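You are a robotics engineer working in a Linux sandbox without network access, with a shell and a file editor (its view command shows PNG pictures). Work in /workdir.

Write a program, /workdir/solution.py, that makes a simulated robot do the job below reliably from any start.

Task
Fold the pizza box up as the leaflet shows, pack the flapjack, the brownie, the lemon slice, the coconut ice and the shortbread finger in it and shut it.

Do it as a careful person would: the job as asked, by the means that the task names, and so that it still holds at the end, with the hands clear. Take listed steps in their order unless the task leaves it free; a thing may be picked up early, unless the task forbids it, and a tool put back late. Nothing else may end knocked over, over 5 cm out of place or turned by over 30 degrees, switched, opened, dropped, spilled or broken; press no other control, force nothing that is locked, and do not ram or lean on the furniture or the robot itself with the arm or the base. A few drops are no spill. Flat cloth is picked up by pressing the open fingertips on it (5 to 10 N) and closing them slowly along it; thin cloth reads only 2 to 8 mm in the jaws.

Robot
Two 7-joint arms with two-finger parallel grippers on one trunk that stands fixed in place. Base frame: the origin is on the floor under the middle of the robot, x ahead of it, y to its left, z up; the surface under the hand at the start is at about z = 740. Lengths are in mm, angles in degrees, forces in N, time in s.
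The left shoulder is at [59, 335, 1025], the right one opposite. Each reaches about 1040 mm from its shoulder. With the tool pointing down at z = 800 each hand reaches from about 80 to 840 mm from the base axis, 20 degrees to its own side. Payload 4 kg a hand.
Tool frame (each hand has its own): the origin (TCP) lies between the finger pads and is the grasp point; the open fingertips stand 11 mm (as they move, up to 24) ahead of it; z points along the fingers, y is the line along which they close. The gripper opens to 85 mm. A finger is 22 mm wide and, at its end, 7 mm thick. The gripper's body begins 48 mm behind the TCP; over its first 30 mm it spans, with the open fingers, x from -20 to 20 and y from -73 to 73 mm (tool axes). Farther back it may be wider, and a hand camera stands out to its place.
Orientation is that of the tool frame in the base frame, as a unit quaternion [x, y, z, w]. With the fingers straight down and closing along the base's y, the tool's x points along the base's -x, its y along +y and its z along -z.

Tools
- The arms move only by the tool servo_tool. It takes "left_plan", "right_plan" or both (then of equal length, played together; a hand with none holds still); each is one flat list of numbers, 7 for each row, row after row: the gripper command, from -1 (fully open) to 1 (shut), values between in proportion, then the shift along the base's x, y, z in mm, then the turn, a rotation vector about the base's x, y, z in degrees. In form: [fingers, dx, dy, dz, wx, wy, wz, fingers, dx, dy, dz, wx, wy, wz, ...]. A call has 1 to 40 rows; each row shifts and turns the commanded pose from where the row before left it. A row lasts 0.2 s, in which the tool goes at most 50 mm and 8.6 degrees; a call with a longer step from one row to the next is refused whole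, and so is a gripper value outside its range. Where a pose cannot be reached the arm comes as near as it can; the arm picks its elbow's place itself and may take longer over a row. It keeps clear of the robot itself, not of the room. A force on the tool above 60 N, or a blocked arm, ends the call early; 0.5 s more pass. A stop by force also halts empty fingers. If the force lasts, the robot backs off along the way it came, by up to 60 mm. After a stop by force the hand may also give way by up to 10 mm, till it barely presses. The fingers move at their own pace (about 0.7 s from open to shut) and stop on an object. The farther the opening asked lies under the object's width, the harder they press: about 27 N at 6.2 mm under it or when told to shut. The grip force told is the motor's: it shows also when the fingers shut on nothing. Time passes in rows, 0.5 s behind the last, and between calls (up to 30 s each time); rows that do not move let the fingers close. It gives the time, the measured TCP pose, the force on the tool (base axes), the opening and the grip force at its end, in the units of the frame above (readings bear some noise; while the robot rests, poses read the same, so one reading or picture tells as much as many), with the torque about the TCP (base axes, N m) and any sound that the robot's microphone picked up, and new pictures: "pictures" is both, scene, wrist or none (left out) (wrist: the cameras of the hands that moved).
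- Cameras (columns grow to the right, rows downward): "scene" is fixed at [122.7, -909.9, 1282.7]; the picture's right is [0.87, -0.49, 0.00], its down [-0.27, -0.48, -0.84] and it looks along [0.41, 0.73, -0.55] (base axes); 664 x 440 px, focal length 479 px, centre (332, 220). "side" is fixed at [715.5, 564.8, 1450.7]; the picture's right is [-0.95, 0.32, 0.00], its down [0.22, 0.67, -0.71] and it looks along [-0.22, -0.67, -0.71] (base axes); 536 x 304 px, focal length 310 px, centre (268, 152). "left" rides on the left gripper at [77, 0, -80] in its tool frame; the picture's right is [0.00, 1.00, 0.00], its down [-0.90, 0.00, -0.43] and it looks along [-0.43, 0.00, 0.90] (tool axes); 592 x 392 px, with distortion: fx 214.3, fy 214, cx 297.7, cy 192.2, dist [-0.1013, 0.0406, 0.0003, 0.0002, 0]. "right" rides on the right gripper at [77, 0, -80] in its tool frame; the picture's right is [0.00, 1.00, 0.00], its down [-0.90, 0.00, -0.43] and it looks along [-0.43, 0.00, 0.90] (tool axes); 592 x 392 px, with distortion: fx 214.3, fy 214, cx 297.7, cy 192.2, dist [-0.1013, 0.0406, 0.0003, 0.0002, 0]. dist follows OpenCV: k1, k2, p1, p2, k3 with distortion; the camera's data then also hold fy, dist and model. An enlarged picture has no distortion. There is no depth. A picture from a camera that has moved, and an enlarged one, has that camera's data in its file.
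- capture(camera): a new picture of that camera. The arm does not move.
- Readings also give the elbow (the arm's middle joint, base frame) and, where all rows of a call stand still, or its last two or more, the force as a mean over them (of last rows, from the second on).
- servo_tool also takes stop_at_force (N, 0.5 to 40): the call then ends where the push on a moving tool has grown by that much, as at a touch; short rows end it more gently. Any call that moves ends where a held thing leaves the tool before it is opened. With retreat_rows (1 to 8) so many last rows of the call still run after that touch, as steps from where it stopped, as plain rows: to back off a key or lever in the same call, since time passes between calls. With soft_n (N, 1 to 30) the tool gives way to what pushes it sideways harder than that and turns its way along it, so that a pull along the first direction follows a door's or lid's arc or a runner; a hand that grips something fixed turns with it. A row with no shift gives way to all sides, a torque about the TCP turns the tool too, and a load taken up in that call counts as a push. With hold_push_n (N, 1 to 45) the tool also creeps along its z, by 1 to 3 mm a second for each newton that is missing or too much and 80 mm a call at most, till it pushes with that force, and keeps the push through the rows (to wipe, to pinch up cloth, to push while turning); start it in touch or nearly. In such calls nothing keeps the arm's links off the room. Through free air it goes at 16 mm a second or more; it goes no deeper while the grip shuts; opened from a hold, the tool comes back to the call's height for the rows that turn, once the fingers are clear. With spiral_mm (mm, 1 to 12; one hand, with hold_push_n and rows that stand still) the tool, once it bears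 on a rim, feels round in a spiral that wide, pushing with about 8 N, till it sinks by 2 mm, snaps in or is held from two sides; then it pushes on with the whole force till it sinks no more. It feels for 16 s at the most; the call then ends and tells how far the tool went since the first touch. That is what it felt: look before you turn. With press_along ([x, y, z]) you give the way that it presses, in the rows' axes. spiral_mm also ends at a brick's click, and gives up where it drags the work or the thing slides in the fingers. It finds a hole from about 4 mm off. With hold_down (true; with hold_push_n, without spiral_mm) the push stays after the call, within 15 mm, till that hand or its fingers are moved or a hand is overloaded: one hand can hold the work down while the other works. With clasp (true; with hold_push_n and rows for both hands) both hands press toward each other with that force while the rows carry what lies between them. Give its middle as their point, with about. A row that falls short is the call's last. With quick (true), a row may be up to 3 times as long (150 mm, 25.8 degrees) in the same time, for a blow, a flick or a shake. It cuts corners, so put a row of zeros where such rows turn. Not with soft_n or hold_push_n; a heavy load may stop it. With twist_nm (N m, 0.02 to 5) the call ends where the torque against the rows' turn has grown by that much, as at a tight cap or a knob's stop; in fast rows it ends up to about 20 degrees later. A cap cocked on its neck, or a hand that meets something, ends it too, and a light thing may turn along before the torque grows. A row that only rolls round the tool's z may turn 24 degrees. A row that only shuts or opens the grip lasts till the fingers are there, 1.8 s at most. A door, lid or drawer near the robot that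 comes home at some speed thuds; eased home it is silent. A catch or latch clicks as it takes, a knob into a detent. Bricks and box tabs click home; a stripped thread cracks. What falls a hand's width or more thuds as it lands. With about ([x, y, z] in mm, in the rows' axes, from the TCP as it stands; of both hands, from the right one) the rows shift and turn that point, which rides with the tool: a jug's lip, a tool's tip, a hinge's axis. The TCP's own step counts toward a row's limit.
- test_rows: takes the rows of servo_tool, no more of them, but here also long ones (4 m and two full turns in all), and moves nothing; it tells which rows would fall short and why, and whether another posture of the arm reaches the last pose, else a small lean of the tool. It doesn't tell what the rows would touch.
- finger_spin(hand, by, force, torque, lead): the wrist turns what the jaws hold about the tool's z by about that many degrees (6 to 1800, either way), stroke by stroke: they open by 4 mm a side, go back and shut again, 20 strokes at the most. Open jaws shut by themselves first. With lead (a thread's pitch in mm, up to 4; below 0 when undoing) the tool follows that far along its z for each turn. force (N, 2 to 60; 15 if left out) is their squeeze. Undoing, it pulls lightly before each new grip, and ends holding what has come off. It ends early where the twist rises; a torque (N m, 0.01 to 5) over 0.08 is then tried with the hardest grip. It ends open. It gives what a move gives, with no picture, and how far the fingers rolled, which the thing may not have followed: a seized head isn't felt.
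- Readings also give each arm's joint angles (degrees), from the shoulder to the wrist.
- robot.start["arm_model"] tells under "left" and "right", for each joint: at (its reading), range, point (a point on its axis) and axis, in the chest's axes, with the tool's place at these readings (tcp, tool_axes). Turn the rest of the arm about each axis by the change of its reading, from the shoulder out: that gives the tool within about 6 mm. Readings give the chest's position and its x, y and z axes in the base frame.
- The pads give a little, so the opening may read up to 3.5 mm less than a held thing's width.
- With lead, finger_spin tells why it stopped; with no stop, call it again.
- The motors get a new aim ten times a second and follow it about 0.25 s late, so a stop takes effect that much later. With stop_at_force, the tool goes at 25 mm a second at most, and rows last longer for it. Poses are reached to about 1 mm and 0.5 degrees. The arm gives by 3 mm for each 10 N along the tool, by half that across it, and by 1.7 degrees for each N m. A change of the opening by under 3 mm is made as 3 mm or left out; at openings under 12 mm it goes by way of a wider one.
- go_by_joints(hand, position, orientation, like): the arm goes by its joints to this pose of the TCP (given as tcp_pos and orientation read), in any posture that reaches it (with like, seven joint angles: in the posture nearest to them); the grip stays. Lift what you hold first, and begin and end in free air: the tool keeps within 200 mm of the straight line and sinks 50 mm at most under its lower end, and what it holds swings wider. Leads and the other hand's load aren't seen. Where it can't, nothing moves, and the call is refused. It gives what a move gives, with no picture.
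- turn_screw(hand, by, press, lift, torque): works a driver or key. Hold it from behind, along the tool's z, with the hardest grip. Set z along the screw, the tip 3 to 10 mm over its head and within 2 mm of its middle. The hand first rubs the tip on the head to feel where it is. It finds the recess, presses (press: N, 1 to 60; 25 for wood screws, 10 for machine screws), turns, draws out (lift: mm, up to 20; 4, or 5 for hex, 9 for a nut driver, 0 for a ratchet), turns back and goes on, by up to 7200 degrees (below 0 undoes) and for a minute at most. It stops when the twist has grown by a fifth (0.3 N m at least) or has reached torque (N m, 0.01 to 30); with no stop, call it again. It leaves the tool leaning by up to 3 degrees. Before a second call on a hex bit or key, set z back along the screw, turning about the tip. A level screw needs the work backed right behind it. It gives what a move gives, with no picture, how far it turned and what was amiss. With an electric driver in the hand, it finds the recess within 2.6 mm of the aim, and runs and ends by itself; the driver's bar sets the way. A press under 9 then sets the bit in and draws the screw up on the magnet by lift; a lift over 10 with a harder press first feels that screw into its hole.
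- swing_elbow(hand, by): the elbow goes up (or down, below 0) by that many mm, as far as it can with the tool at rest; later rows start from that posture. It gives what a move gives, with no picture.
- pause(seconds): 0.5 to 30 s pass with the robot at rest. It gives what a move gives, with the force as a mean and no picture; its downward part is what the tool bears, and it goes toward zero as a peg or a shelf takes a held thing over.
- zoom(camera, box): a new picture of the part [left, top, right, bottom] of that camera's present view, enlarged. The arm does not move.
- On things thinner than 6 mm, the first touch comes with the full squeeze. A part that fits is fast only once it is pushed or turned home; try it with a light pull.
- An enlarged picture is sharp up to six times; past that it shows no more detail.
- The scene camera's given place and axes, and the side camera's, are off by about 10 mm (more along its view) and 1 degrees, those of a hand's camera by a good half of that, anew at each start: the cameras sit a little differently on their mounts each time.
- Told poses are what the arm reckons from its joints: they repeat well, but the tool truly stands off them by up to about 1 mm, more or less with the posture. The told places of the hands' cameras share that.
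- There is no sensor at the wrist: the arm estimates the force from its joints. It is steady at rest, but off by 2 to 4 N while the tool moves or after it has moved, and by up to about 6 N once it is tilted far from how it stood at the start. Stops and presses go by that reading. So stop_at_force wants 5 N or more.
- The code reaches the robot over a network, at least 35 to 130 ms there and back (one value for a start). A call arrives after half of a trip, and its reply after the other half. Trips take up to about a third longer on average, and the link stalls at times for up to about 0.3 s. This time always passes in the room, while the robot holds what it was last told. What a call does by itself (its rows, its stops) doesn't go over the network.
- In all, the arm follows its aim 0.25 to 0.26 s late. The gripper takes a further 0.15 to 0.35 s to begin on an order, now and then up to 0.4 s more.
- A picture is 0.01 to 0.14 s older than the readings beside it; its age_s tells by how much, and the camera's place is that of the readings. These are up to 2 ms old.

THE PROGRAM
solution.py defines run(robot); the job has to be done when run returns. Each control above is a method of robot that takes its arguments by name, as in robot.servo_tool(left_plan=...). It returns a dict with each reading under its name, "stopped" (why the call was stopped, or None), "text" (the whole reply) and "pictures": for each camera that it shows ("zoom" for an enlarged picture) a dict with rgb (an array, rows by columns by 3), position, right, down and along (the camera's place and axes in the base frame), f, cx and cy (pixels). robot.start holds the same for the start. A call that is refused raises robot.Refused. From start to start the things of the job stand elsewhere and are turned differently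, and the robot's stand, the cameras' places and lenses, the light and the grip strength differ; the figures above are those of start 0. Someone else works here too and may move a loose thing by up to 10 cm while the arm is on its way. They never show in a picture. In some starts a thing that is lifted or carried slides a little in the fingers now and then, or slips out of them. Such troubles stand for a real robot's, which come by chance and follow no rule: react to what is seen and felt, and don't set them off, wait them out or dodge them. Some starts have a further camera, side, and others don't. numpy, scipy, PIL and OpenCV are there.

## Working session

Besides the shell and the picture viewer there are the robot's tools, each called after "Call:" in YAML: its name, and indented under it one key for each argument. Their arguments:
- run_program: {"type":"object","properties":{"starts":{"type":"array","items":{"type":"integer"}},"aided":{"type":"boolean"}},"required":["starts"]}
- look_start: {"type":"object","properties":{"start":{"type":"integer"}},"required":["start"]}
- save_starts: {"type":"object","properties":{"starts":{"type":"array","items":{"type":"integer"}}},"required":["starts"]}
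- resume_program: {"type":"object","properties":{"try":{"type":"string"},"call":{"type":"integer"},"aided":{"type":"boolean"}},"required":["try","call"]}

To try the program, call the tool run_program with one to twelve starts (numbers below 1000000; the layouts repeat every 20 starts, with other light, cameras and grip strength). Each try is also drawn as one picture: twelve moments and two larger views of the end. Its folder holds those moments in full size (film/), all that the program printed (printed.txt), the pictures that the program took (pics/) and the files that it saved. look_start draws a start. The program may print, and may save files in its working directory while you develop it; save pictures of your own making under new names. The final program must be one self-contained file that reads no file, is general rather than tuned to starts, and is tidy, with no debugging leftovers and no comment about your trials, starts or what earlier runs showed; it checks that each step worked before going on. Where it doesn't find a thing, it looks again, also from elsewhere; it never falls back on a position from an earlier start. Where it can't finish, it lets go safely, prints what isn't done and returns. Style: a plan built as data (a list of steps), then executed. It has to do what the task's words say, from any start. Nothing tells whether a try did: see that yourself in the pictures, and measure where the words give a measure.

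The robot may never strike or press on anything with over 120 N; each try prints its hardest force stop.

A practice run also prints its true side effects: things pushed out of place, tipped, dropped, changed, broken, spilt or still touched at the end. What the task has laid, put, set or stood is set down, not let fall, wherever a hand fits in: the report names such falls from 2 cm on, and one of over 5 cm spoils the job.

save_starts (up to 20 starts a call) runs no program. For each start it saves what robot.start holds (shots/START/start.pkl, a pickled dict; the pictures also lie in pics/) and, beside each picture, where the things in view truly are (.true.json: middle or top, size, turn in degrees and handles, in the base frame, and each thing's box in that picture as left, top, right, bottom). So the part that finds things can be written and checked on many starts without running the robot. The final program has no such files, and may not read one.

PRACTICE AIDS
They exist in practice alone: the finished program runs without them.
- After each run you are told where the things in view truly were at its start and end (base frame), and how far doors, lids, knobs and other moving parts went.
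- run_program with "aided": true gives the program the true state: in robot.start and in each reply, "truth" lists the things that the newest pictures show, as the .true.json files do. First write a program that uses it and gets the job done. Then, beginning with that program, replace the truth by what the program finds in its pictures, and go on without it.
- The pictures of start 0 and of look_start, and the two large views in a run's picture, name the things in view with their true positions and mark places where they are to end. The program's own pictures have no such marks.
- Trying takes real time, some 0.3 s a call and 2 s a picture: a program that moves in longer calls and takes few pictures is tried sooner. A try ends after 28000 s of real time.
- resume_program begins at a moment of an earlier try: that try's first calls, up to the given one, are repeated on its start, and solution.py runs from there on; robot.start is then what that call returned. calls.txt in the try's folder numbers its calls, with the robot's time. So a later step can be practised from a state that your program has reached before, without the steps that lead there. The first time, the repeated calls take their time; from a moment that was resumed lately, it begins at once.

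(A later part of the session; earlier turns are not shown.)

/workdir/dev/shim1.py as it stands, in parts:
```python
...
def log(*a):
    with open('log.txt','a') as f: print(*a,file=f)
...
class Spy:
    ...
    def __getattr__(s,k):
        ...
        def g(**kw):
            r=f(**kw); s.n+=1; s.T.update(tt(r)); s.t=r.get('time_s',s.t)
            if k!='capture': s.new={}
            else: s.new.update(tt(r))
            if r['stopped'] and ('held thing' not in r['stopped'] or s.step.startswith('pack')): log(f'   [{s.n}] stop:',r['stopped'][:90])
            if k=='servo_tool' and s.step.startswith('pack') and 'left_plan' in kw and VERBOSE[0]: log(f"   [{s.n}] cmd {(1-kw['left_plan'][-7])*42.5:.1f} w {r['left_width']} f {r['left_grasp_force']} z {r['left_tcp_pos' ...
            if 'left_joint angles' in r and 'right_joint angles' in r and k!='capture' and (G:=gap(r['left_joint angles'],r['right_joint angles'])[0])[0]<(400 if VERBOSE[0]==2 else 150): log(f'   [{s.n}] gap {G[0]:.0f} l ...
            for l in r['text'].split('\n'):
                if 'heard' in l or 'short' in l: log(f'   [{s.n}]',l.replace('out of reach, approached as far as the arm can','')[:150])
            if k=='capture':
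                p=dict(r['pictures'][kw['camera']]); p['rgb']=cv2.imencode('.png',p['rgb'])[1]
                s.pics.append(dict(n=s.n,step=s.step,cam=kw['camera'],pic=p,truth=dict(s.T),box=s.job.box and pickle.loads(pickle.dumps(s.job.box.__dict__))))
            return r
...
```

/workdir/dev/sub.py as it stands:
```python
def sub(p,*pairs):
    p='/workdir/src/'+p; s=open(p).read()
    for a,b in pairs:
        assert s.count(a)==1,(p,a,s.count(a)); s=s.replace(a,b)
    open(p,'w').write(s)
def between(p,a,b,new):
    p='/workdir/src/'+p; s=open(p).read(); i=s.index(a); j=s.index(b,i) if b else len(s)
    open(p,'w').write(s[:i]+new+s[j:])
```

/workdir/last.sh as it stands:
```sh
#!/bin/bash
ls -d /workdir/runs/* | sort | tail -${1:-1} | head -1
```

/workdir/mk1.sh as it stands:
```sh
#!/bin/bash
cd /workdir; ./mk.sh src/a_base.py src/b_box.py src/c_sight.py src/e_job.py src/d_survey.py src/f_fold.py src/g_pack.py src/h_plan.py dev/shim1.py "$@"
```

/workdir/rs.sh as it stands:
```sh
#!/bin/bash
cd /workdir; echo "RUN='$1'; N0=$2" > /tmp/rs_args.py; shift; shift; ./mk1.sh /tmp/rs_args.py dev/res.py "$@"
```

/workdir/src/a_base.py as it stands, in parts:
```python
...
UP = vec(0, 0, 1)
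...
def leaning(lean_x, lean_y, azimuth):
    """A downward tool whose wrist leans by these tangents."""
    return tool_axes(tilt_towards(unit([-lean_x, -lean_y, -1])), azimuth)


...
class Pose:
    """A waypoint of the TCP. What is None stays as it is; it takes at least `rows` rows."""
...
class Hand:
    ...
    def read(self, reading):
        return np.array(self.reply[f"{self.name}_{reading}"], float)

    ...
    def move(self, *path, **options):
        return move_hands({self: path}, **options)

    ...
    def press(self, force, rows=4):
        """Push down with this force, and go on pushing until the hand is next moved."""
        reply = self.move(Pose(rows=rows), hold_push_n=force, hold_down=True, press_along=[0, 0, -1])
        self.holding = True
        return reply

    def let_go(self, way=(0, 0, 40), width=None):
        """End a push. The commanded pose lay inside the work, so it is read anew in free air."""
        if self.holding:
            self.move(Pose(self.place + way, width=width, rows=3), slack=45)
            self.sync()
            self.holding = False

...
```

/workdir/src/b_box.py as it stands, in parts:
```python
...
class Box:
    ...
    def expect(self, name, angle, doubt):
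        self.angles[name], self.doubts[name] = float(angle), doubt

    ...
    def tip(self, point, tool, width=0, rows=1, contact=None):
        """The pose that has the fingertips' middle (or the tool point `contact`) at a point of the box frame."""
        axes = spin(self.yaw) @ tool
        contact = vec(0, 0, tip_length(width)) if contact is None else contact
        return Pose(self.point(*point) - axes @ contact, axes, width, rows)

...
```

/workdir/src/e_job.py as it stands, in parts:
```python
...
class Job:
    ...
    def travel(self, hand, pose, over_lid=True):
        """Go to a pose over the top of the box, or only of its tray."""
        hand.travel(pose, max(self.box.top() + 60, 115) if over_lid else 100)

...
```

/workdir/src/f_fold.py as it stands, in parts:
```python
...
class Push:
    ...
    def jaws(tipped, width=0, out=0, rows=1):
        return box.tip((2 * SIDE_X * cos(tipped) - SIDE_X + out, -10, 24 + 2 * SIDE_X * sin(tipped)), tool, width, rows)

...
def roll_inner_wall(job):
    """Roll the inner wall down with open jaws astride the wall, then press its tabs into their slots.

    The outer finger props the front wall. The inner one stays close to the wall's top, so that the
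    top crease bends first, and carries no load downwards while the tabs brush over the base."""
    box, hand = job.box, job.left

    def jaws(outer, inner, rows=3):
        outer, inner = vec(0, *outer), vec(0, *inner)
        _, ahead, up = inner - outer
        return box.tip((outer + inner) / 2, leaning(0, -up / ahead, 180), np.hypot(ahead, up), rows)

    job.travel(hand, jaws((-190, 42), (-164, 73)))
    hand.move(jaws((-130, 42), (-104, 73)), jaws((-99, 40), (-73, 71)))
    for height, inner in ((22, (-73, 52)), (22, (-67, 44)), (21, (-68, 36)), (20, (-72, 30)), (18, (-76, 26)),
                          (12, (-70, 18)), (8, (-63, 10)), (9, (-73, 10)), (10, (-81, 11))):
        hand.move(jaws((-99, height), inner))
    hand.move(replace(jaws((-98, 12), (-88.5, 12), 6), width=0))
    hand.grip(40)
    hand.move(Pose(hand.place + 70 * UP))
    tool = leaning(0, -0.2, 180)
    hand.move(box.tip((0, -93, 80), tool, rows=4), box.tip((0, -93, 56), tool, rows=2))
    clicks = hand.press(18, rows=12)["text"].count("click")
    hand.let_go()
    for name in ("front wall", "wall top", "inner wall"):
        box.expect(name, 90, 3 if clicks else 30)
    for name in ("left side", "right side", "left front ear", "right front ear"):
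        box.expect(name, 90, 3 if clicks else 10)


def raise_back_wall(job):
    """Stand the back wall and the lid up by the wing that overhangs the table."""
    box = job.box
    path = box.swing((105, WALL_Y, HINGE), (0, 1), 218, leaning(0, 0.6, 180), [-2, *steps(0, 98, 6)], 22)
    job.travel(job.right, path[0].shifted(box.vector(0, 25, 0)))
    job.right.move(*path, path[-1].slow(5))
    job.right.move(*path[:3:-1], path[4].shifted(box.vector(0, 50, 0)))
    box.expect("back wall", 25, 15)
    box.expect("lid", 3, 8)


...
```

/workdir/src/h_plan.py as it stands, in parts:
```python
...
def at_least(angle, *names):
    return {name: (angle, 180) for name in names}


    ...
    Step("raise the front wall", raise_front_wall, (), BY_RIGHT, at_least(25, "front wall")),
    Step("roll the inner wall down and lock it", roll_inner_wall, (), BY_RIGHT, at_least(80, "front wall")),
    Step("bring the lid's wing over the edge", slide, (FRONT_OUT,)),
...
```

```bash
cd /workdir
python3 - <<'E'
import sys; sys.path.insert(0,'dev')
from sub import *
between('f_fold.py','    job.travel(hand, jaws((-190, 42)','def raise_back_wall','''    if box.angles["front wall"] < 75:
        job.travel(hand, jaws((-190, 42), (-164, 73)))
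        hand.move(jaws((-130, 42), (-104, 73)), jaws((-99, 40), (-73, 71)))
        for height, inner in ((22, (-73, 52)), (22, (-67, 44)), (21, (-68, 36)), (20, (-72, 30)), (18, (-76, 26)),
                              (12, (-70, 18)), (8, (-63, 10)), (9, (-73, 10)), (10, (-81, 11))):
            hand.move(jaws((-99, height), inner))
    else:
        job.travel(hand, jaws((-110, 12), (-70, 12)))
    pinch, tool = replace(jaws((-98, 12), (-88.5, 12), 6), width=0), leaning(0, -0.2, 180)
    replies = [hand.move(pinch, Pose(rows=10)), hand.move(Pose(width=40, rows=4)), hand.move(Pose(hand.place + 70 * UP))]
    hand.move(box.tip((0, -93, 80), tool, rows=4), box.tip((0, -93, 56), tool, rows=2))
    replies.append(hand.press(18, rows=12))
    hand.let_go()
    locked = any("click" in reply["text"] for reply in replies)
    for name in ("front wall", "wall top", "inner wall", "left side", "right side", "left front ear", "right front ear"):
        box.expect(name, 90, 3 if locked else 15)
    return locked


''')
sub('h_plan.py',('BY_RIGHT, at_least(80, "front wall")),','BY_RIGHT, at_least(80, "front wall"), tries=4),'))
s=open('dev/shim1.py').read()
s=s.replace("""            if k=='capture':
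                p=""","""            if k=='servo_tool' and s.step.startswith('roll') and r['left_grasp_force']>15: log(f"   [{s.n}] pinch w {r['left_width']} f {r['left_grasp_force']}")
            if k=='servo_tool' and s.step.startswith('pack') and 'left_plan' in kw and len(kw['left_plan'])==42 and not any(kw['left_plan'][1:7]): log(f"   [{s.n}] grip w {r['left_width']} f {r['left_grasp_force']}")
            if k=='capture':
                p=""")
open('dev/shim1.py','w').write(s)
E
cat > /tmp/ex.py <<'E'
E
./rs.sh 043_start18 218 /tmp/ex.py
```

```text
(no output)
```

Call:
resume_program:
  try: "043_start18"
  call: 218
  aided: true

```text
start 18: the program ran to its end; ended at 907 s after 266 calls; force stops 0; side effects: wj shortbread was dropped, not set down; shortbread finger was let fall 6 cm into its place; picture: runs/058_start18/film.png
truly, at the start (base frame, mm): pizza box middle [403.0, -225.0, 741.0], turned 178.0 degrees; flapjack middle [342.0, 68.0, 749.0], turned -125.0 degrees; pizza box inside top [403.0, -226.0, 743.0], turned 178.0 degrees; brownie middle [510.0, 254.0, 750.0], turned -6.0 degrees; lemon slice middle [380.0, 163.0, 750.0], turned -110.0 degrees; coconut ice middle [308.0, 254.0, 750.0], turned -76.0 degrees; shortbread finger middle [484.0, 134.0, 748.0], turned 51.0 degrees; pizza box front wall middle [407.0, -104.0, 741.0], turned to -0.0 degrees (shut 90.0, open 0.0); pizza box wall top middle [408.0, -77.0, 741.0], turned to -0.0 degrees (shut 90.0, open 0.0); pizza box left front ear middle [523.0, -107.0, 741.0], turned to -0.0 degrees (shut 90.0, open 0.0); pizza box inner wall middle [410.0, -50.0, 741.0], turned to 0.0 degrees (shut 90.0, open 0.0); pizza box left side middle [518.0, -229.0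, 741.0], turned to 0.0 degrees (shut 90.0, open 0.0); pizza box right front ear middle [292.0, -98.0, 741.0], turned to -0.0 degrees (shut 90.0, open 0.0); pizza box right side middle [287.0, -220.0, 741.0], turned to 0.0 degrees (shut 90.0, open 0.0); box leaflet middle [743.0, -140.0, 873.0], turned -96.0 degrees; pizza box back wall middle [398.0, -345.0, 741.0], turned to -0.0 degrees (shut 90.0, open 0.0)
truly, at the end (base frame, mm): pizza box middle [456.0, -115.0, 741.0], turned 165.0 degrees; flapjack middle [481.0, -165.0, 752.0], turned -104.0 degrees; pizza box inside top [455.0, -117.0, 743.0], turned 165.0 degrees; brownie middle [407.0, -160.0, 753.0], turned -14.0 degrees; lemon slice middle [499.0, -91.0, 753.0], turned -105.0 degrees; coconut ice middle [435.0, -51.0, 753.0], turned -16.0 degrees; shortbread finger middle [422.0, -105.0, 751.0], turned 165.0 degrees; pizza box wall top middle [480.0, -25.0, 790.0], turned to 81.4 degrees (shut 90.0, open 0.0); pizza box front wall middle [481.0, -22.0, 766.0], turned to 89.5 degrees (shut 90.0, open 0.0); pizza box inner wall middle [479.0, -29.0, 767.0], turned to 97.6 degrees (shut 90.0, open 0.0); pizza box lid flap middle [477.0, -36.0, 765.0], turned to 101.7 degrees (shut 90.0, open 0.0); pizza box back wall middle [431.0, -208.0, 766.0], turned to 90.7 degrees (shut 90.0, open 0.0); pizza box left front ear middle [540.0, -41.0, 766.0], turned to 89.6 degrees (shut 90.0, open 0.0); pizza box right back ear middle [370.0, -185.0, 766.0], turned to 97.2 degrees (shut 90.0, open 0.0); pizza box left back ear middle [495.0, -219.0, 766.0], turned to 96.3 degrees (shut 90.0, open 0.0); pizza box lid middle [455.0, -120.0, 787.0], turned to 91.1 degrees (shut 90.0, open 0.0)
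truly, parts that move: pizza box front wall turns from 90 (shut) to 0 (open) degrees: -0 at the start, -0 to 91.3 on the way, 89.5 at the end; pizza box wall top turns from 90 (shut) to 0 (open) degrees: -0 at the start, -0 to 97 on the way, 81.4 at the end; pizza box left front ear turns from 90 (shut) to 0 (open) degrees: -0 at the start, -0 to 98.7 on the way, 89.6 at the end; pizza box inner wall turns from 90 (shut) to 0 (open) degrees: 0 at the start, 0 to 109.1 on the way, 97.6 at the end; pizza box left side turns from 90 (shut) to 0 (open) degrees: 0 at the start, 0 to 90 on the way, 89.7 at the end; pizza box right front ear turns from 90 (shut) to 0 (open) degrees: -0 at the start, -0 to 98.7 on the way, 89.6 at the end; pizza box right side turns from 90 (shut) to 0 (open) degrees: 0 at the start, 0 to 89.6 on the way, 89.6 at the end; pizza box back wall turns from 90 (shut) to 0 (open) degrees: -0 at the start, -0 to 90.7 on the way, 90.7 at the end
```

```bash
cd /workdir; cat $(./last.sh)/log.txt | cut -c1-160 | tail -70
```

```text
   [232] pinch w 9.3 f 19.9
   [233] gap 145 links (6, 6) j3 18.5 -32.6
   [236] heard: click, click
bring the lid's wing over the edge @239
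press the back ears home @244
   [253] gap 134 links (6, 6) j3 -5.9 -42.4
   [256] gap 134 links (6, 6) j3 -6.0 -44.0
   [259] box 272,-342/180.4 d=[ 1. -1.  0.] q=212/1.00  RB=91(98) LB=92(97)
raise the back wall @259
   [265] box 273,-342/180.4 d=[ 1. -0. -0.] q=175/0.99  BW=20
fold the left wing @265
   [271] gap 104 links (6, 6) j3 -16.3 -43.0
   [272] gap 137 links (6, 6) j3 -17.0 -43.0
   [275] gap 137 links (5, 6) j3 -14.7 -43.0
   [276] gap 140 links (5, 6) j3 -15.7 -43.0
   [278] box 272,-345/180.4 d=[ 0. -4. -0.] q=215/1.00  B=17
   [281] gap 116 links (6, 6) j3 -16.8 -45.4
   [281] off right 8/1 [-59.  62. -45.  81.  40.  85.  96.] [ 2.3 -6.7 12.8]
   [282] gap 116 links (6, 6) j3 -16.8 -45.4
   [285] box 273,-346/180.3 d=[ 0. -1. -0.] q=210/1.00  LW=55(55)
fold the right wing @285
   [288] gap 131 links (6, 6) j3 -16.4 -55.6
   [289] gap 131 links (6, 6) j3 -16.4 -55.6
   [292] box 272,-347/180.8 d=[-0. -1.  1.] q=207/1.00  RW=58(54)
raise the lid's flap @292
   [299] box 272,-347/180.8 d=[ 0.  0. -0.] q=206/1.00  FL=51(53)
fold the lid's flap over @299
   [302] gap 134 links (6, 6) j3 -16.6 -30.5
   [303] gap 134 links (6, 6) j3 -16.6 -30.5
   [306] box 272,-348/180.9 d=[ 0. -1.  0.] q=201/1.00  FL=103(102)
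slide the box back onto the table @306
   [312] box 272,-345/180.8 d=[ 0.  3. -0.] q=359/0.99  BW=20
pack the flapjack @325
   [327] flap misfit 0.90 d=[ 0.  -0.5  1.8] err=[-1.5  0.8]
   [329] grip w 30.7 f 0.0
   [337] cakes br 509,254 m1.0 e1 fl 273,92 m1.4 e2 co 305,257 m1.4 e4 le 379,164 m1.3 e1 sh 484,135 m1.4 e1
   [340] flap misfit 0.96 d=[ 1.  -0.5  1.5] err=[-1.3  0. ]
   [342] grip w 31.7 f 1.3
   [355] cakes br 509,254 m1.0 e1 co 305,257 m1.4 e5 le 379,164 m1.3 e1 sh 483,135 m1.4 e1 fl 472,-242 m1.5 e2
   [357] flap misfit 1.47 d=[-1.5  1.8  0. ] err=[-1.5 -0.2]
   [359] grip w 32.0 f 1.2
   [368] flap misfit 1.43 d=[-0.2  0.5  1.2] err=[-1.4 -0.1]
pack the brownie @368
   [370] brow misfit 0.83 d=[ 1.8 -0.2  0. ] err=[1. 0.]
   [372] grip w 41.6 f 1.1
   [381] brow misfit 1.68 d=[-5.   7.   0.5] err=[-3.6  6.4]
pack the lemon slice @381
   [383] lemo misfit 1.49 d=[ 0.8 -1.2  0.2] err=[-0.  -0.5]
   [385] grip w 32.0 f 1.3
   [394] lemo misfit 1.35 d=[-1.   0.2  0.2] err=[-0.4 -0. ]
pack the coconut ice @394
   [396] coco misfit 1.22 d=[ 3.5 -2.8  1.8] err=[0.2 0.5]
   [398] grip w 41.6 f 1.7
   [407] coco misfit 0.88 d=[-1.5  2.8 -0.2] err=[-1.1  1.5]
pack the shortbread finger @407
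   [409] shor misfit 1.49 d=[ 0.2 -1.   0.5] err=[-0.3  0. ]
   [411] stop: stopped in row 6 (left hand): the held thing left the tool; the commanded pose is now the 
   [411] grip w 28.5 f 0.0
   [412] grip w 25.6 f 1.3
   [423] cakes co 395,-149 m1.1 e3 fl 471,-242 m1.4 e2 le 468,-166 m1.3 e2 sh 396,-200 m1.5 e3 br 396,-256 m1.8 e3
   [425] shor misfit 1.31 d=[ 0.2  1.5 -0.5] err=[-0.8 -1. ]
   [427] grip w 25.6 f 1.3
   [438] cakes co 395,-146 m1.2 e4 fl 470,-241 m1.4 e1 le 468,-166 m1.3 e2 sh 396,-199 m1.5 e2 br 395,-256 m1.8 e4
   [441] shor misfit 1.33 d=[ 0.   1.2 -0.5] err=[-0.8 -0.8]
   [443] grip w 25.6 f 1.2
   [452] shor misfit 1.31 d=[ 0.5 -0.2  0.5] err=[-0.6 -0.6]
bring the box between the hands @452
shut the lid @464
   [484] box 456,-115/165.1 d=[ 1.  4. -1.] q=368/1.00  BW=90(91) LID=86
end 484 906.8 real 662
```

```bash
cd /workdir && ls && wc -l src/*.py
```

```text
dev
keep
last.sh
lg.sh
m.png
m_left0.png
m_left1.png
m_right0.png
m_right1.png
m_scene0.png
m_scene1.png
mk.sh
mk0.sh
mk1.sh
mkf.sh
mont.py
pics
rs.sh
runs
shots
solution.py
src
start0
summ.py
  266 src/a_base.py
  191 src/b_box.py
  317 src/c_sight.py
   56 src/d_survey.py
  154 src/e_job.py
  273 src/f_fold.py
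   94 src/g_pack.py
   92 src/h_plan.py
 1443 total
```

```bash
cd /workdir && cat src/a_base.py src/b_box.py
```

```text
"""Fold a pizza box, pack five cakes in it and shut it.

The job is the list PLAN at the end of this file. Each step has an action and a check; a step whose
check fails is repeated. Everything is located with the two hand cameras, by fitting a hinged model
of the card to its outline against the table top.

Box frame: the origin is on the table under the middle of the base, +y points to the lid, +x to the
box's right side. The box is folded with its right side towards the robot, where flaps can hang over
the table's edge and a finger can get under them. Lengths are in mm, angles in degrees.
"""
import itertools
import re
from dataclasses import dataclass, field, replace
from typing import Callable

import cv2
import numpy as np
from scipy.optimize import linear_sum_assignment
from scipy.spatial.transform import Rotation

TABLE = 740.0
SHOULDERS = {"left": (59.0, 335.0, 1025.0), "right": (59.0, -335.0, 1025.0)}
WRIST_BACK = 309.0  # from the TCP back to the wrist's centre
REACH = (270.0, 715.0)  # of the wrist's centre from its shoulder
ELBOW_SWING = np.array([0.4, -0.15, 1, 0, -0.7, -0.1, 0.4])  # how the joints turn when only the elbow moves
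PLATFORM = (235.0, -500.0)  # short of this x and y, the robot's platform keeps a finger from going deep


class Failed(Exception):
    """Something could not be done or found."""


# ---------------------------------------------------------------------------------------------
# Geometry
# ---------------------------------------------------------------------------------------------

def vec(*values):
    return np.array(values, float)


UP = vec(0, 0, 1)


def unit(v):
    v = np.asarray(v, float)
    return v / np.linalg.norm(v)


def cos(degrees):
    return np.cos(np.radians(degrees))


def sin(degrees):
    return np.sin(np.radians(degrees))


def bearing(v):
    return float(np.degrees(np.arctan2(v[1], v[0])))


def wrap(degrees, period=360):
    return (degrees + period / 2) % period - period / 2


def turn(rotation_vector):
    return Rotation.from_rotvec(rotation_vector, degrees=True).as_matrix()


def spin(degrees):
    return turn(UP * degrees)


def turn_between(first, second):
    return Rotation.from_matrix(second @ first.T).as_rotvec(degrees=True)


def steps(start, end, size=8):
    """Evenly spaced values from start to end, at most `size` apart."""
    return list(np.linspace(start, end, int(np.ceil(abs(end - start) / size)) + 1))


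def tilt_towards(axis):
    """The rotation vector that brings a downward tool axis onto `axis`."""
    normal = np.cross(-UP, axis)
    size = np.linalg.norm(normal)
    return normal / size * np.degrees(np.arctan2(size, -axis[2])) if size > 1e-9 else normal


def tool_axes(tilt, azimuth):
    """A downward tool with its camera towards `azimuth`, tilted by a rotation vector."""
    return turn(tilt) @ spin(azimuth) @ np.diag([1.0, -1.0, -1.0])


def leaning(lean_x, lean_y, azimuth):
    """A downward tool whose wrist leans by these tangents."""
    return tool_axes(tilt_towards(unit([-lean_x, -lean_y, -1])), azimuth)


def tip_length(width):
    """How far the fingertips stand ahead of the TCP at this opening."""
    return float(np.interp(width, [0, 20, 40, 60, 70, 85], [24, 23.8, 22.3, 19, 16.5, 11]))


# ---------------------------------------------------------------------------------------------
# Arms
# ---------------------------------------------------------------------------------------------

@dataclass
class Pose:
    """A waypoint of the TCP. What is None stays as it is; it takes at least `rows` rows."""
    place: np.ndarray = None
    axes: np.ndarray = None
    width: float = None
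    rows: int = 1

    def shifted(self, by):
        return replace(self, place=self.place + by)

    def slow(self, rows):
        return replace(self, rows=rows)


class Hand:
    """One arm: its commanded pose, its newest readings and its ways of moving."""

    def __init__(self, robot, name):
        self.robot, self.name = robot, name
        self.reply = robot.start
        self.width = self.read("width")
        self.holding = False
        self.sync()

    def read(self, reading):
        return np.array(self.reply[f"{self.name}_{reading}"], float)

    def sync(self):
        """Take the measured pose as the commanded one."""
        self.place = self.read("tcp_pos")
        self.axes = Rotation.from_quat(self.read("orientation")).as_matrix()

    def move(self, *path, **options):
        return move_hands({self: path}, **options)

    def grip(self, width, rows=3):
        self.move(Pose(width=width), Pose(rows=rows))

    def press(self, force, rows=4):
        """Push down with this force, and go on pushing until the hand is next moved."""
        reply = self.move(Pose(rows=rows), hold_push_n=force, hold_down=True, press_along=[0, 0, -1])
        self.holding = True
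        return reply

    def let_go(self, way=(0, 0, 40), width=None):
        """End a push. The commanded pose lay inside the work, so it is read anew in free air."""
        if self.holding:
            self.move(Pose(self.place + way, width=width, rows=3), slack=45)
            self.sync()
            self.holding = False

    def go_by_joints(self, place, axes, like):
        orientation = Rotation.from_matrix(axes).as_quat().tolist()
        self.reply = self.robot.go_by_joints(hand=self.name, position=place.tolist(), orientation=orientation,
                                             like=like.tolist())
        self.sync()

    def set_elbow(self, third_joint):
        """Swing the elbow round until the third joint is near this angle. Below 0 it points outwards."""
        joints = self.read("joint angles")
        self.go_by_joints(self.place, self.axes, joints + ELBOW_SWING * (third_joint - joints[2]))

    def within_reach(self, pose):
        """The pose, leaned about the fingertips until the wrist is where the arm can have it."""
        axes, length = pose.axes, tip_length(pose.width)
        tip = pose.place + length * axes[:, 2]
        for _ in range(35):
            wrist = tip - (length + WRIST_BACK) * axes[:, 2]
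            arm = wrist - SHOULDERS[self.name]
            beyond = np.linalg.norm(arm) - np.clip(np.linalg.norm(arm), *REACH)
            if not beyond:
                break
            axes = turn(unit(np.cross(-beyond * arm, axes[:, 2]))) @ axes
        return replace(pose, place=tip - length * axes[:, 2], axes=axes)

    def roll(self, place, axes):
        """The camera's azimuth, unwrapped so that the last joint's stop is never crossed."""
        tilt = tilt_towards(axes[:, 2])
        azimuth = bearing(turn(-tilt) @ axes[:, 0])
        shoulder = bearing(SHOULDERS[self.name] - (place - WRIST_BACK * axes[:, 2])) % 360
        first = shoulder - 14 if self.name == "left" else shoulder - 338
        return first + (azimuth - first) % 360

    def travel(self, pose, height=130):
        """Rise to `height` over the table, cross over while turning, and come down on `pose`."""
        self.let_go()
        if (np.linalg.norm(pose.place - self.place) < 3 and np.linalg.norm(turn_between(self.axes, pose.axes)) < 1
                and pose.width == self.width):
            return
        start, end = self.place.copy(), pose.place.copy()
        start[2], end[2] = max(start[2], TABLE + height), max(end[2], TABLE + height)
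        tilts = tilt_towards(self.axes[:, 2]), tilt_towards(pose.axes[:, 2])
        rolls = self.roll(start, self.axes), self.roll(end, pose.axes)
        swing = np.hypot(rolls[1] - rolls[0], np.linalg.norm(tilts[1] - tilts[0]))
        count = int(np.ceil(max(swing / 7.5, np.linalg.norm(end - start) / 44, 1)))
        path = [Pose(start)]
        for t in np.arange(1, count + 1) / count:
            axes = tool_axes(tilts[0] + (tilts[1] - tilts[0]) * t, rolls[0] + (rolls[1] - rolls[0]) * t)
            path.append(Pose(start + (end - start) * t, axes, pose.width))
        if end[2] > pose.place[2] and pose.width < self.width:
            self.move(*path)  # the arm plans a whole call for the opening that it starts with
            path = []
        self.move(*path, pose)
        if np.linalg.norm(self.read("tcp_pos") - self.place) > 3:
            self.sync()
            self.move(pose)


def plan_rows(paths, step):
    """Rows for each hand, all in time with each other, and the waypoint that each row heads for."""
    rows, heading = {hand: [] for hand in paths}, []
    ends = {hand: Pose(hand.place, hand.axes, hand.width) for hand in paths}
    for index, poses in enumerate(zip(*paths.values())):
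        legs, count = {}, 1
        for hand, pose in zip(paths, poses):
            old = ends[hand]
            new = ends[hand] = Pose(old.place if pose.place is None else pose.place,
                                    old.axes if pose.axes is None else pose.axes,
                                    old.width if pose.width is None else pose.width)
            shift, rotation = legs[hand] = new.place - old.place, turn_between(old.axes, new.axes)
            needed = max(np.linalg.norm(shift) / step, np.linalg.norm(rotation) / 8)
            count = max(count, pose.rows, int(np.ceil(needed)))
        for hand, (shift, rotation) in legs.items():
            fingers = np.clip(1 - 2 * ends[hand].width / 85, -1, 1)
            rows[hand] += [[fingers, *(shift / count), *(rotation / count)]] * count
        heading += [index] * count
    return rows, heading, ends


def move_hands(paths, step=45, slack=25, **options):
    """Take hands along paths of equally many waypoints. Returns the last reply."""
    robot = next(iter(paths)).robot
    for _ in range(8):
        rows, heading, ends = plan_rows(paths, step)
        for first in range(0, len(heading), 40):
            plans = {f"{hand.name}_plan": np.ravel(rows[hand][first:first + 40]).tolist() for hand in paths}
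            reply = robot.servo_tool(**plans, **options)
            if reply["stopped"]:
                break
        for hand, end in ends.items():
            hand.reply, hand.place, hand.axes, hand.width = reply, end.place, end.axes, end.width
            if reply["stopped"] or "hold_push_n" in options or re.search(f"{hand.name} hand.*short by", reply["text"]):
                hand.sync()
        if not reply["stopped"]:
            break
        if "held thing" not in reply["stopped"]:
            raise Failed(reply["stopped"])
        if options:
            return reply
        # Open fingers that come off the card count as a lost load; the way is simply taken up again.
        row = re.search(r"row (\d+)", reply["stopped"])
        reached = heading[min(first + int(row.group(1)) - 1, len(heading) - 1)] if row else heading[-1]
        paths = {hand: [*path[reached:], ends[hand]] for hand, path in paths.items()}
    for hand, end in ends.items():
        if np.linalg.norm(hand.read("tcp_pos") - end.place) > slack:
            hand.sync()
            raise Failed(f"the {hand.name} hand fell short of its goal")
    return reply


# ---------------------------------------------------------------------------------------------
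# The box
# ---------------------------------------------------------------------------------------------

CARD = 3.0  # thickness
HINGE = CARD / 2  # height of a crease that lies on the table
SIDE_X, EAR_Y, WALL_Y, LID_Y, WING_X, FLAP_Y = 91.5, 93.5, 96.5, 146.0, 86.5, 328.0
WALL, WING, FLAP = 49.0, 41.5, 41.0  # how far these reach from their creases


@dataclass(frozen=True)
class Panel:
    """A rigid part of the blank: its outline when flat, and the crease that joins it to its parent."""
    parent: str
    crease: tuple  # a point on the crease
    outward: tuple  # across the crease, into this panel
    outline: tuple


def symmetric(*half):
    return half + tuple((-x, y) for x, y in reversed(half))


def make_panels():
    front = symmetric((94, -96.5), (94, -145))
    panels = {
        "base": Panel("", (0, 0), (0, -1), symmetric((91.5, 96.5), (91.5, -96.5))),
        "front wall": Panel("base", (0, -WALL_Y), (0, -1), front),
        "wall top": Panel("front wall", (0, -145), (0, -1), symmetric((90, -145), (90, -151.5))),
        "inner wall": Panel("wall top", (0, -151.5), (0, -1), symmetric((90, -151.5), (86.5, -199.5))),
        "back wall": Panel("base", (0, WALL_Y), (0, 1), symmetric((93, WALL_Y), (93, LID_Y))),
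        "lid": Panel("back wall", (0, LID_Y), (0, 1), symmetric((88.5, LID_Y), (88.5, FLAP_Y))),
        "lid flap": Panel("lid", (0, FLAP_Y), (0, 1), symmetric((83, FLAP_Y), (72, FLAP_Y + FLAP))),
    }
    right_hand_parts = {
        "side": Panel("base", (SIDE_X, 0), (1, 0),
                      ((SIDE_X, -EAR_Y), (140.5, -EAR_Y), (140.5, EAR_Y), (SIDE_X, EAR_Y))),
        "front ear": Panel("side", (0, -EAR_Y), (0, -1),
                           ((95, -EAR_Y), (138.5, -EAR_Y), (138.5, -135), (128, -153), (95, -153))),
        "back ear": Panel("side", (0, EAR_Y), (0, 1),
                          ((95, EAR_Y), (138.5, EAR_Y), (138.5, 133), (128, 150), (95, 150))),
        "lid wing": Panel("lid", (WING_X, 0), (1, 0),
                          ((WING_X, 151.5), (102, 156), (113, 168), (128, 196), (128, 307), (WING_X, 323))),
    }
    for (hand, sign), (name, panel) in itertools.product((("right", 1), ("left", -1)), right_hand_parts.items()):
        crease, outward, *outline = [(sign * x, y) for x, y in (panel.crease, panel.outward, *panel.outline)]
        parent = f"{hand} side" if panel.parent == "side" else panel.parent
        panels[f"{hand} {name}"] = Panel(parent, crease, outward, tuple(outline))
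    return panels


PANELS = make_panels()


@dataclass
class Box:
    """Where the box is and how far its creases are bent, with a doubt (in degrees) for each.

    The angle of "base" is how far the tray is tipped up about its back crease. That of the back
    wall is taken from the table, all others from the parent panel."""
    x: float
    y: float
    yaw: float
    angles: dict = field(default_factory=lambda: dict.fromkeys(PANELS, 0.0))
    doubts: dict = field(default_factory=lambda: dict.fromkeys(PANELS, 0.0))

    def expect(self, name, angle, doubt):
        self.angles[name], self.doubts[name] = float(angle), doubt

    def rock(self, down, up):
        """The tray and the lid rock on the crease between them: as one comes down, the other goes up."""
        self.expect(up, self.angles[down], 10)
        self.expect(down, 0, 0)

    def vector(self, *v):
        return spin(self.yaw) @ vec(*v)

    def point(self, *p):
        return vec(self.x, self.y, TABLE) + self.vector(*p)

    def local(self, point):
        return spin(-self.yaw) @ (point - self.point(0, 0, 0))

    def tip(self, point, tool, width=0, rows=1, contact=None):
        """The pose that has the fingertips' middle (or the tool point `contact`) at a point of the box frame."""
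        axes = spin(self.yaw) @ tool
        contact = vec(0, 0, tip_length(width)) if contact is None else contact
        return Pose(self.point(*point) - axes @ contact, axes, width, rows)

    def frames(self):
        """For each panel the rotation and shift that take its flat outline to the base frame."""
        table = spin(self.yaw), self.point(0, 0, HINGE)
        frames = {}
        for name, panel in PANELS.items():
            axes, origin = table if name in ("base", "back wall") else frames[panel.parent]
            crease = vec(0, WALL_Y, 0) if name == "base" else vec(*panel.crease, 0)
            bend = turn(np.cross(vec(*panel.outward, 0), UP) * self.angles[name])
            frames[name] = axes @ bend, origin + axes @ (crease - bend @ crease)
        return frames

    def outlines(self):
        """The corners of each panel in the base frame."""
        return {name: np.pad(PANELS[name].outline, ((0, 0), (0, 1))) @ axes.T + origin
                for name, (axes, origin) in self.frames().items()}

    def solids(self):
        """The corners of each panel as a slab of card."""
        return [np.vstack([np.pad(PANELS[name].outline, ((0, 0), (0, 1))) + face * UP for face in (-HINGE, HINGE)])
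                @ axes.T + origin for name, (axes, origin) in self.frames().items()]

    def top(self):
        return max(corners[:, 2].max() for corners in self.outlines().values()) - TABLE

    def gaps(self, points):
        """The distance, seen from above, from the box to each of these points."""
        hulls = [cv2.convexHull(corners[:, :2].astype(np.float32)) for corners in self.outlines().values()]
        return np.array([min(-cv2.pointPolygonTest(hull, (float(x), float(y)), True) for hull in hulls)
                         for x, y, *_ in points])

    def gap(self, points):
        return self.gaps(points).min()

    def between(self, other, share):
        return replace(self, x=self.x + share * (other.x - self.x), y=self.y + share * (other.y - self.y),
                       yaw=self.yaw + share * wrap(other.yaw - self.yaw))

    def swing(self, crease, outward, length, tool, angles, bite):
        """Poses of the shut fingers that push a flap to these angles from its outer face.

        While the flap is flatter than the fingers, its edge rides on them, `bite` behind their tip and
        pressed a little so as not to slip; from there on their tip pushes it, `bite` inside its edge."""
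        crease, outward = vec(*crease), vec(*outward, 0)
        slope = np.degrees(np.arctan2(-tool[2, 2], -tool[:, 2] @ outward))

        def along(angle):
            return outward * cos(angle) + UP * sin(angle)

        poses = []
        for angle in angles:
            face = max(angle, slope)
            push = tool.T @ along(face + (96 if angle < slope + 6 else 90))
            corner = vec(9 * np.clip(12 * push[0], -1, 1), 5 * np.clip(12 * push[1], -1, 1), 22) + 2 * push
            point = crease + length * along(angle) - bite * along(face) + HINGE * along(face - 90)
            poses.append(self.tip(point - 3 * (1 - angle / face) * outward, tool, contact=corner))
        return poses


def tip_drop(axes, width):
    """How far the lowest corner of the fingertips lies under their middle."""
    return 9 * abs(axes[2, 0]) + (width / 2 + 5) * abs(axes[2, 1])


def above_table(poses):
    """These poses, raised where a fingertip would touch the table."""
    floors = [TABLE + 2 + tip_drop(pose.axes, 0) - tip_length(0) * pose.axes[2, 2] for pose in poses]
    return [pose.shifted(UP * max(floor - pose.place[2], 0)) for pose, floor in zip(poses, floors)]


@dataclass
class Edge:
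    """The table's near edge: the line x = `x` + `slope` * y."""
    x: float
    slope: float

    def inset(self, point):
        return point[0] - self.x - self.slope * point[1]


# ---------------------------------------------------------------------------------------------
# The cakes
# ---------------------------------------------------------------------------------------------

SIZES = {"flapjack": (62, 34, 19), "brownie": (44, 44, 21), "lemon slice": (58, 34, 21),
         "coconut ice": (44, 36, 20), "shortbread finger": (66, 28, 17)}


@dataclass
class Cake:
    """A block that stands on a level at height z. Its size is along its yaw, across it, and up."""
    name: str
    size: tuple
    x: float
    y: float
    z: float
    yaw: float

    def corners(self):
        signs = np.array([(x, y, z) for z in (0, 1) for x, y in ((.5, .5), (-.5, .5), (-.5, -.5), (.5, -.5))])
        return (signs * self.size) @ spin(self.yaw).T + (self.x, self.y, self.z)
```

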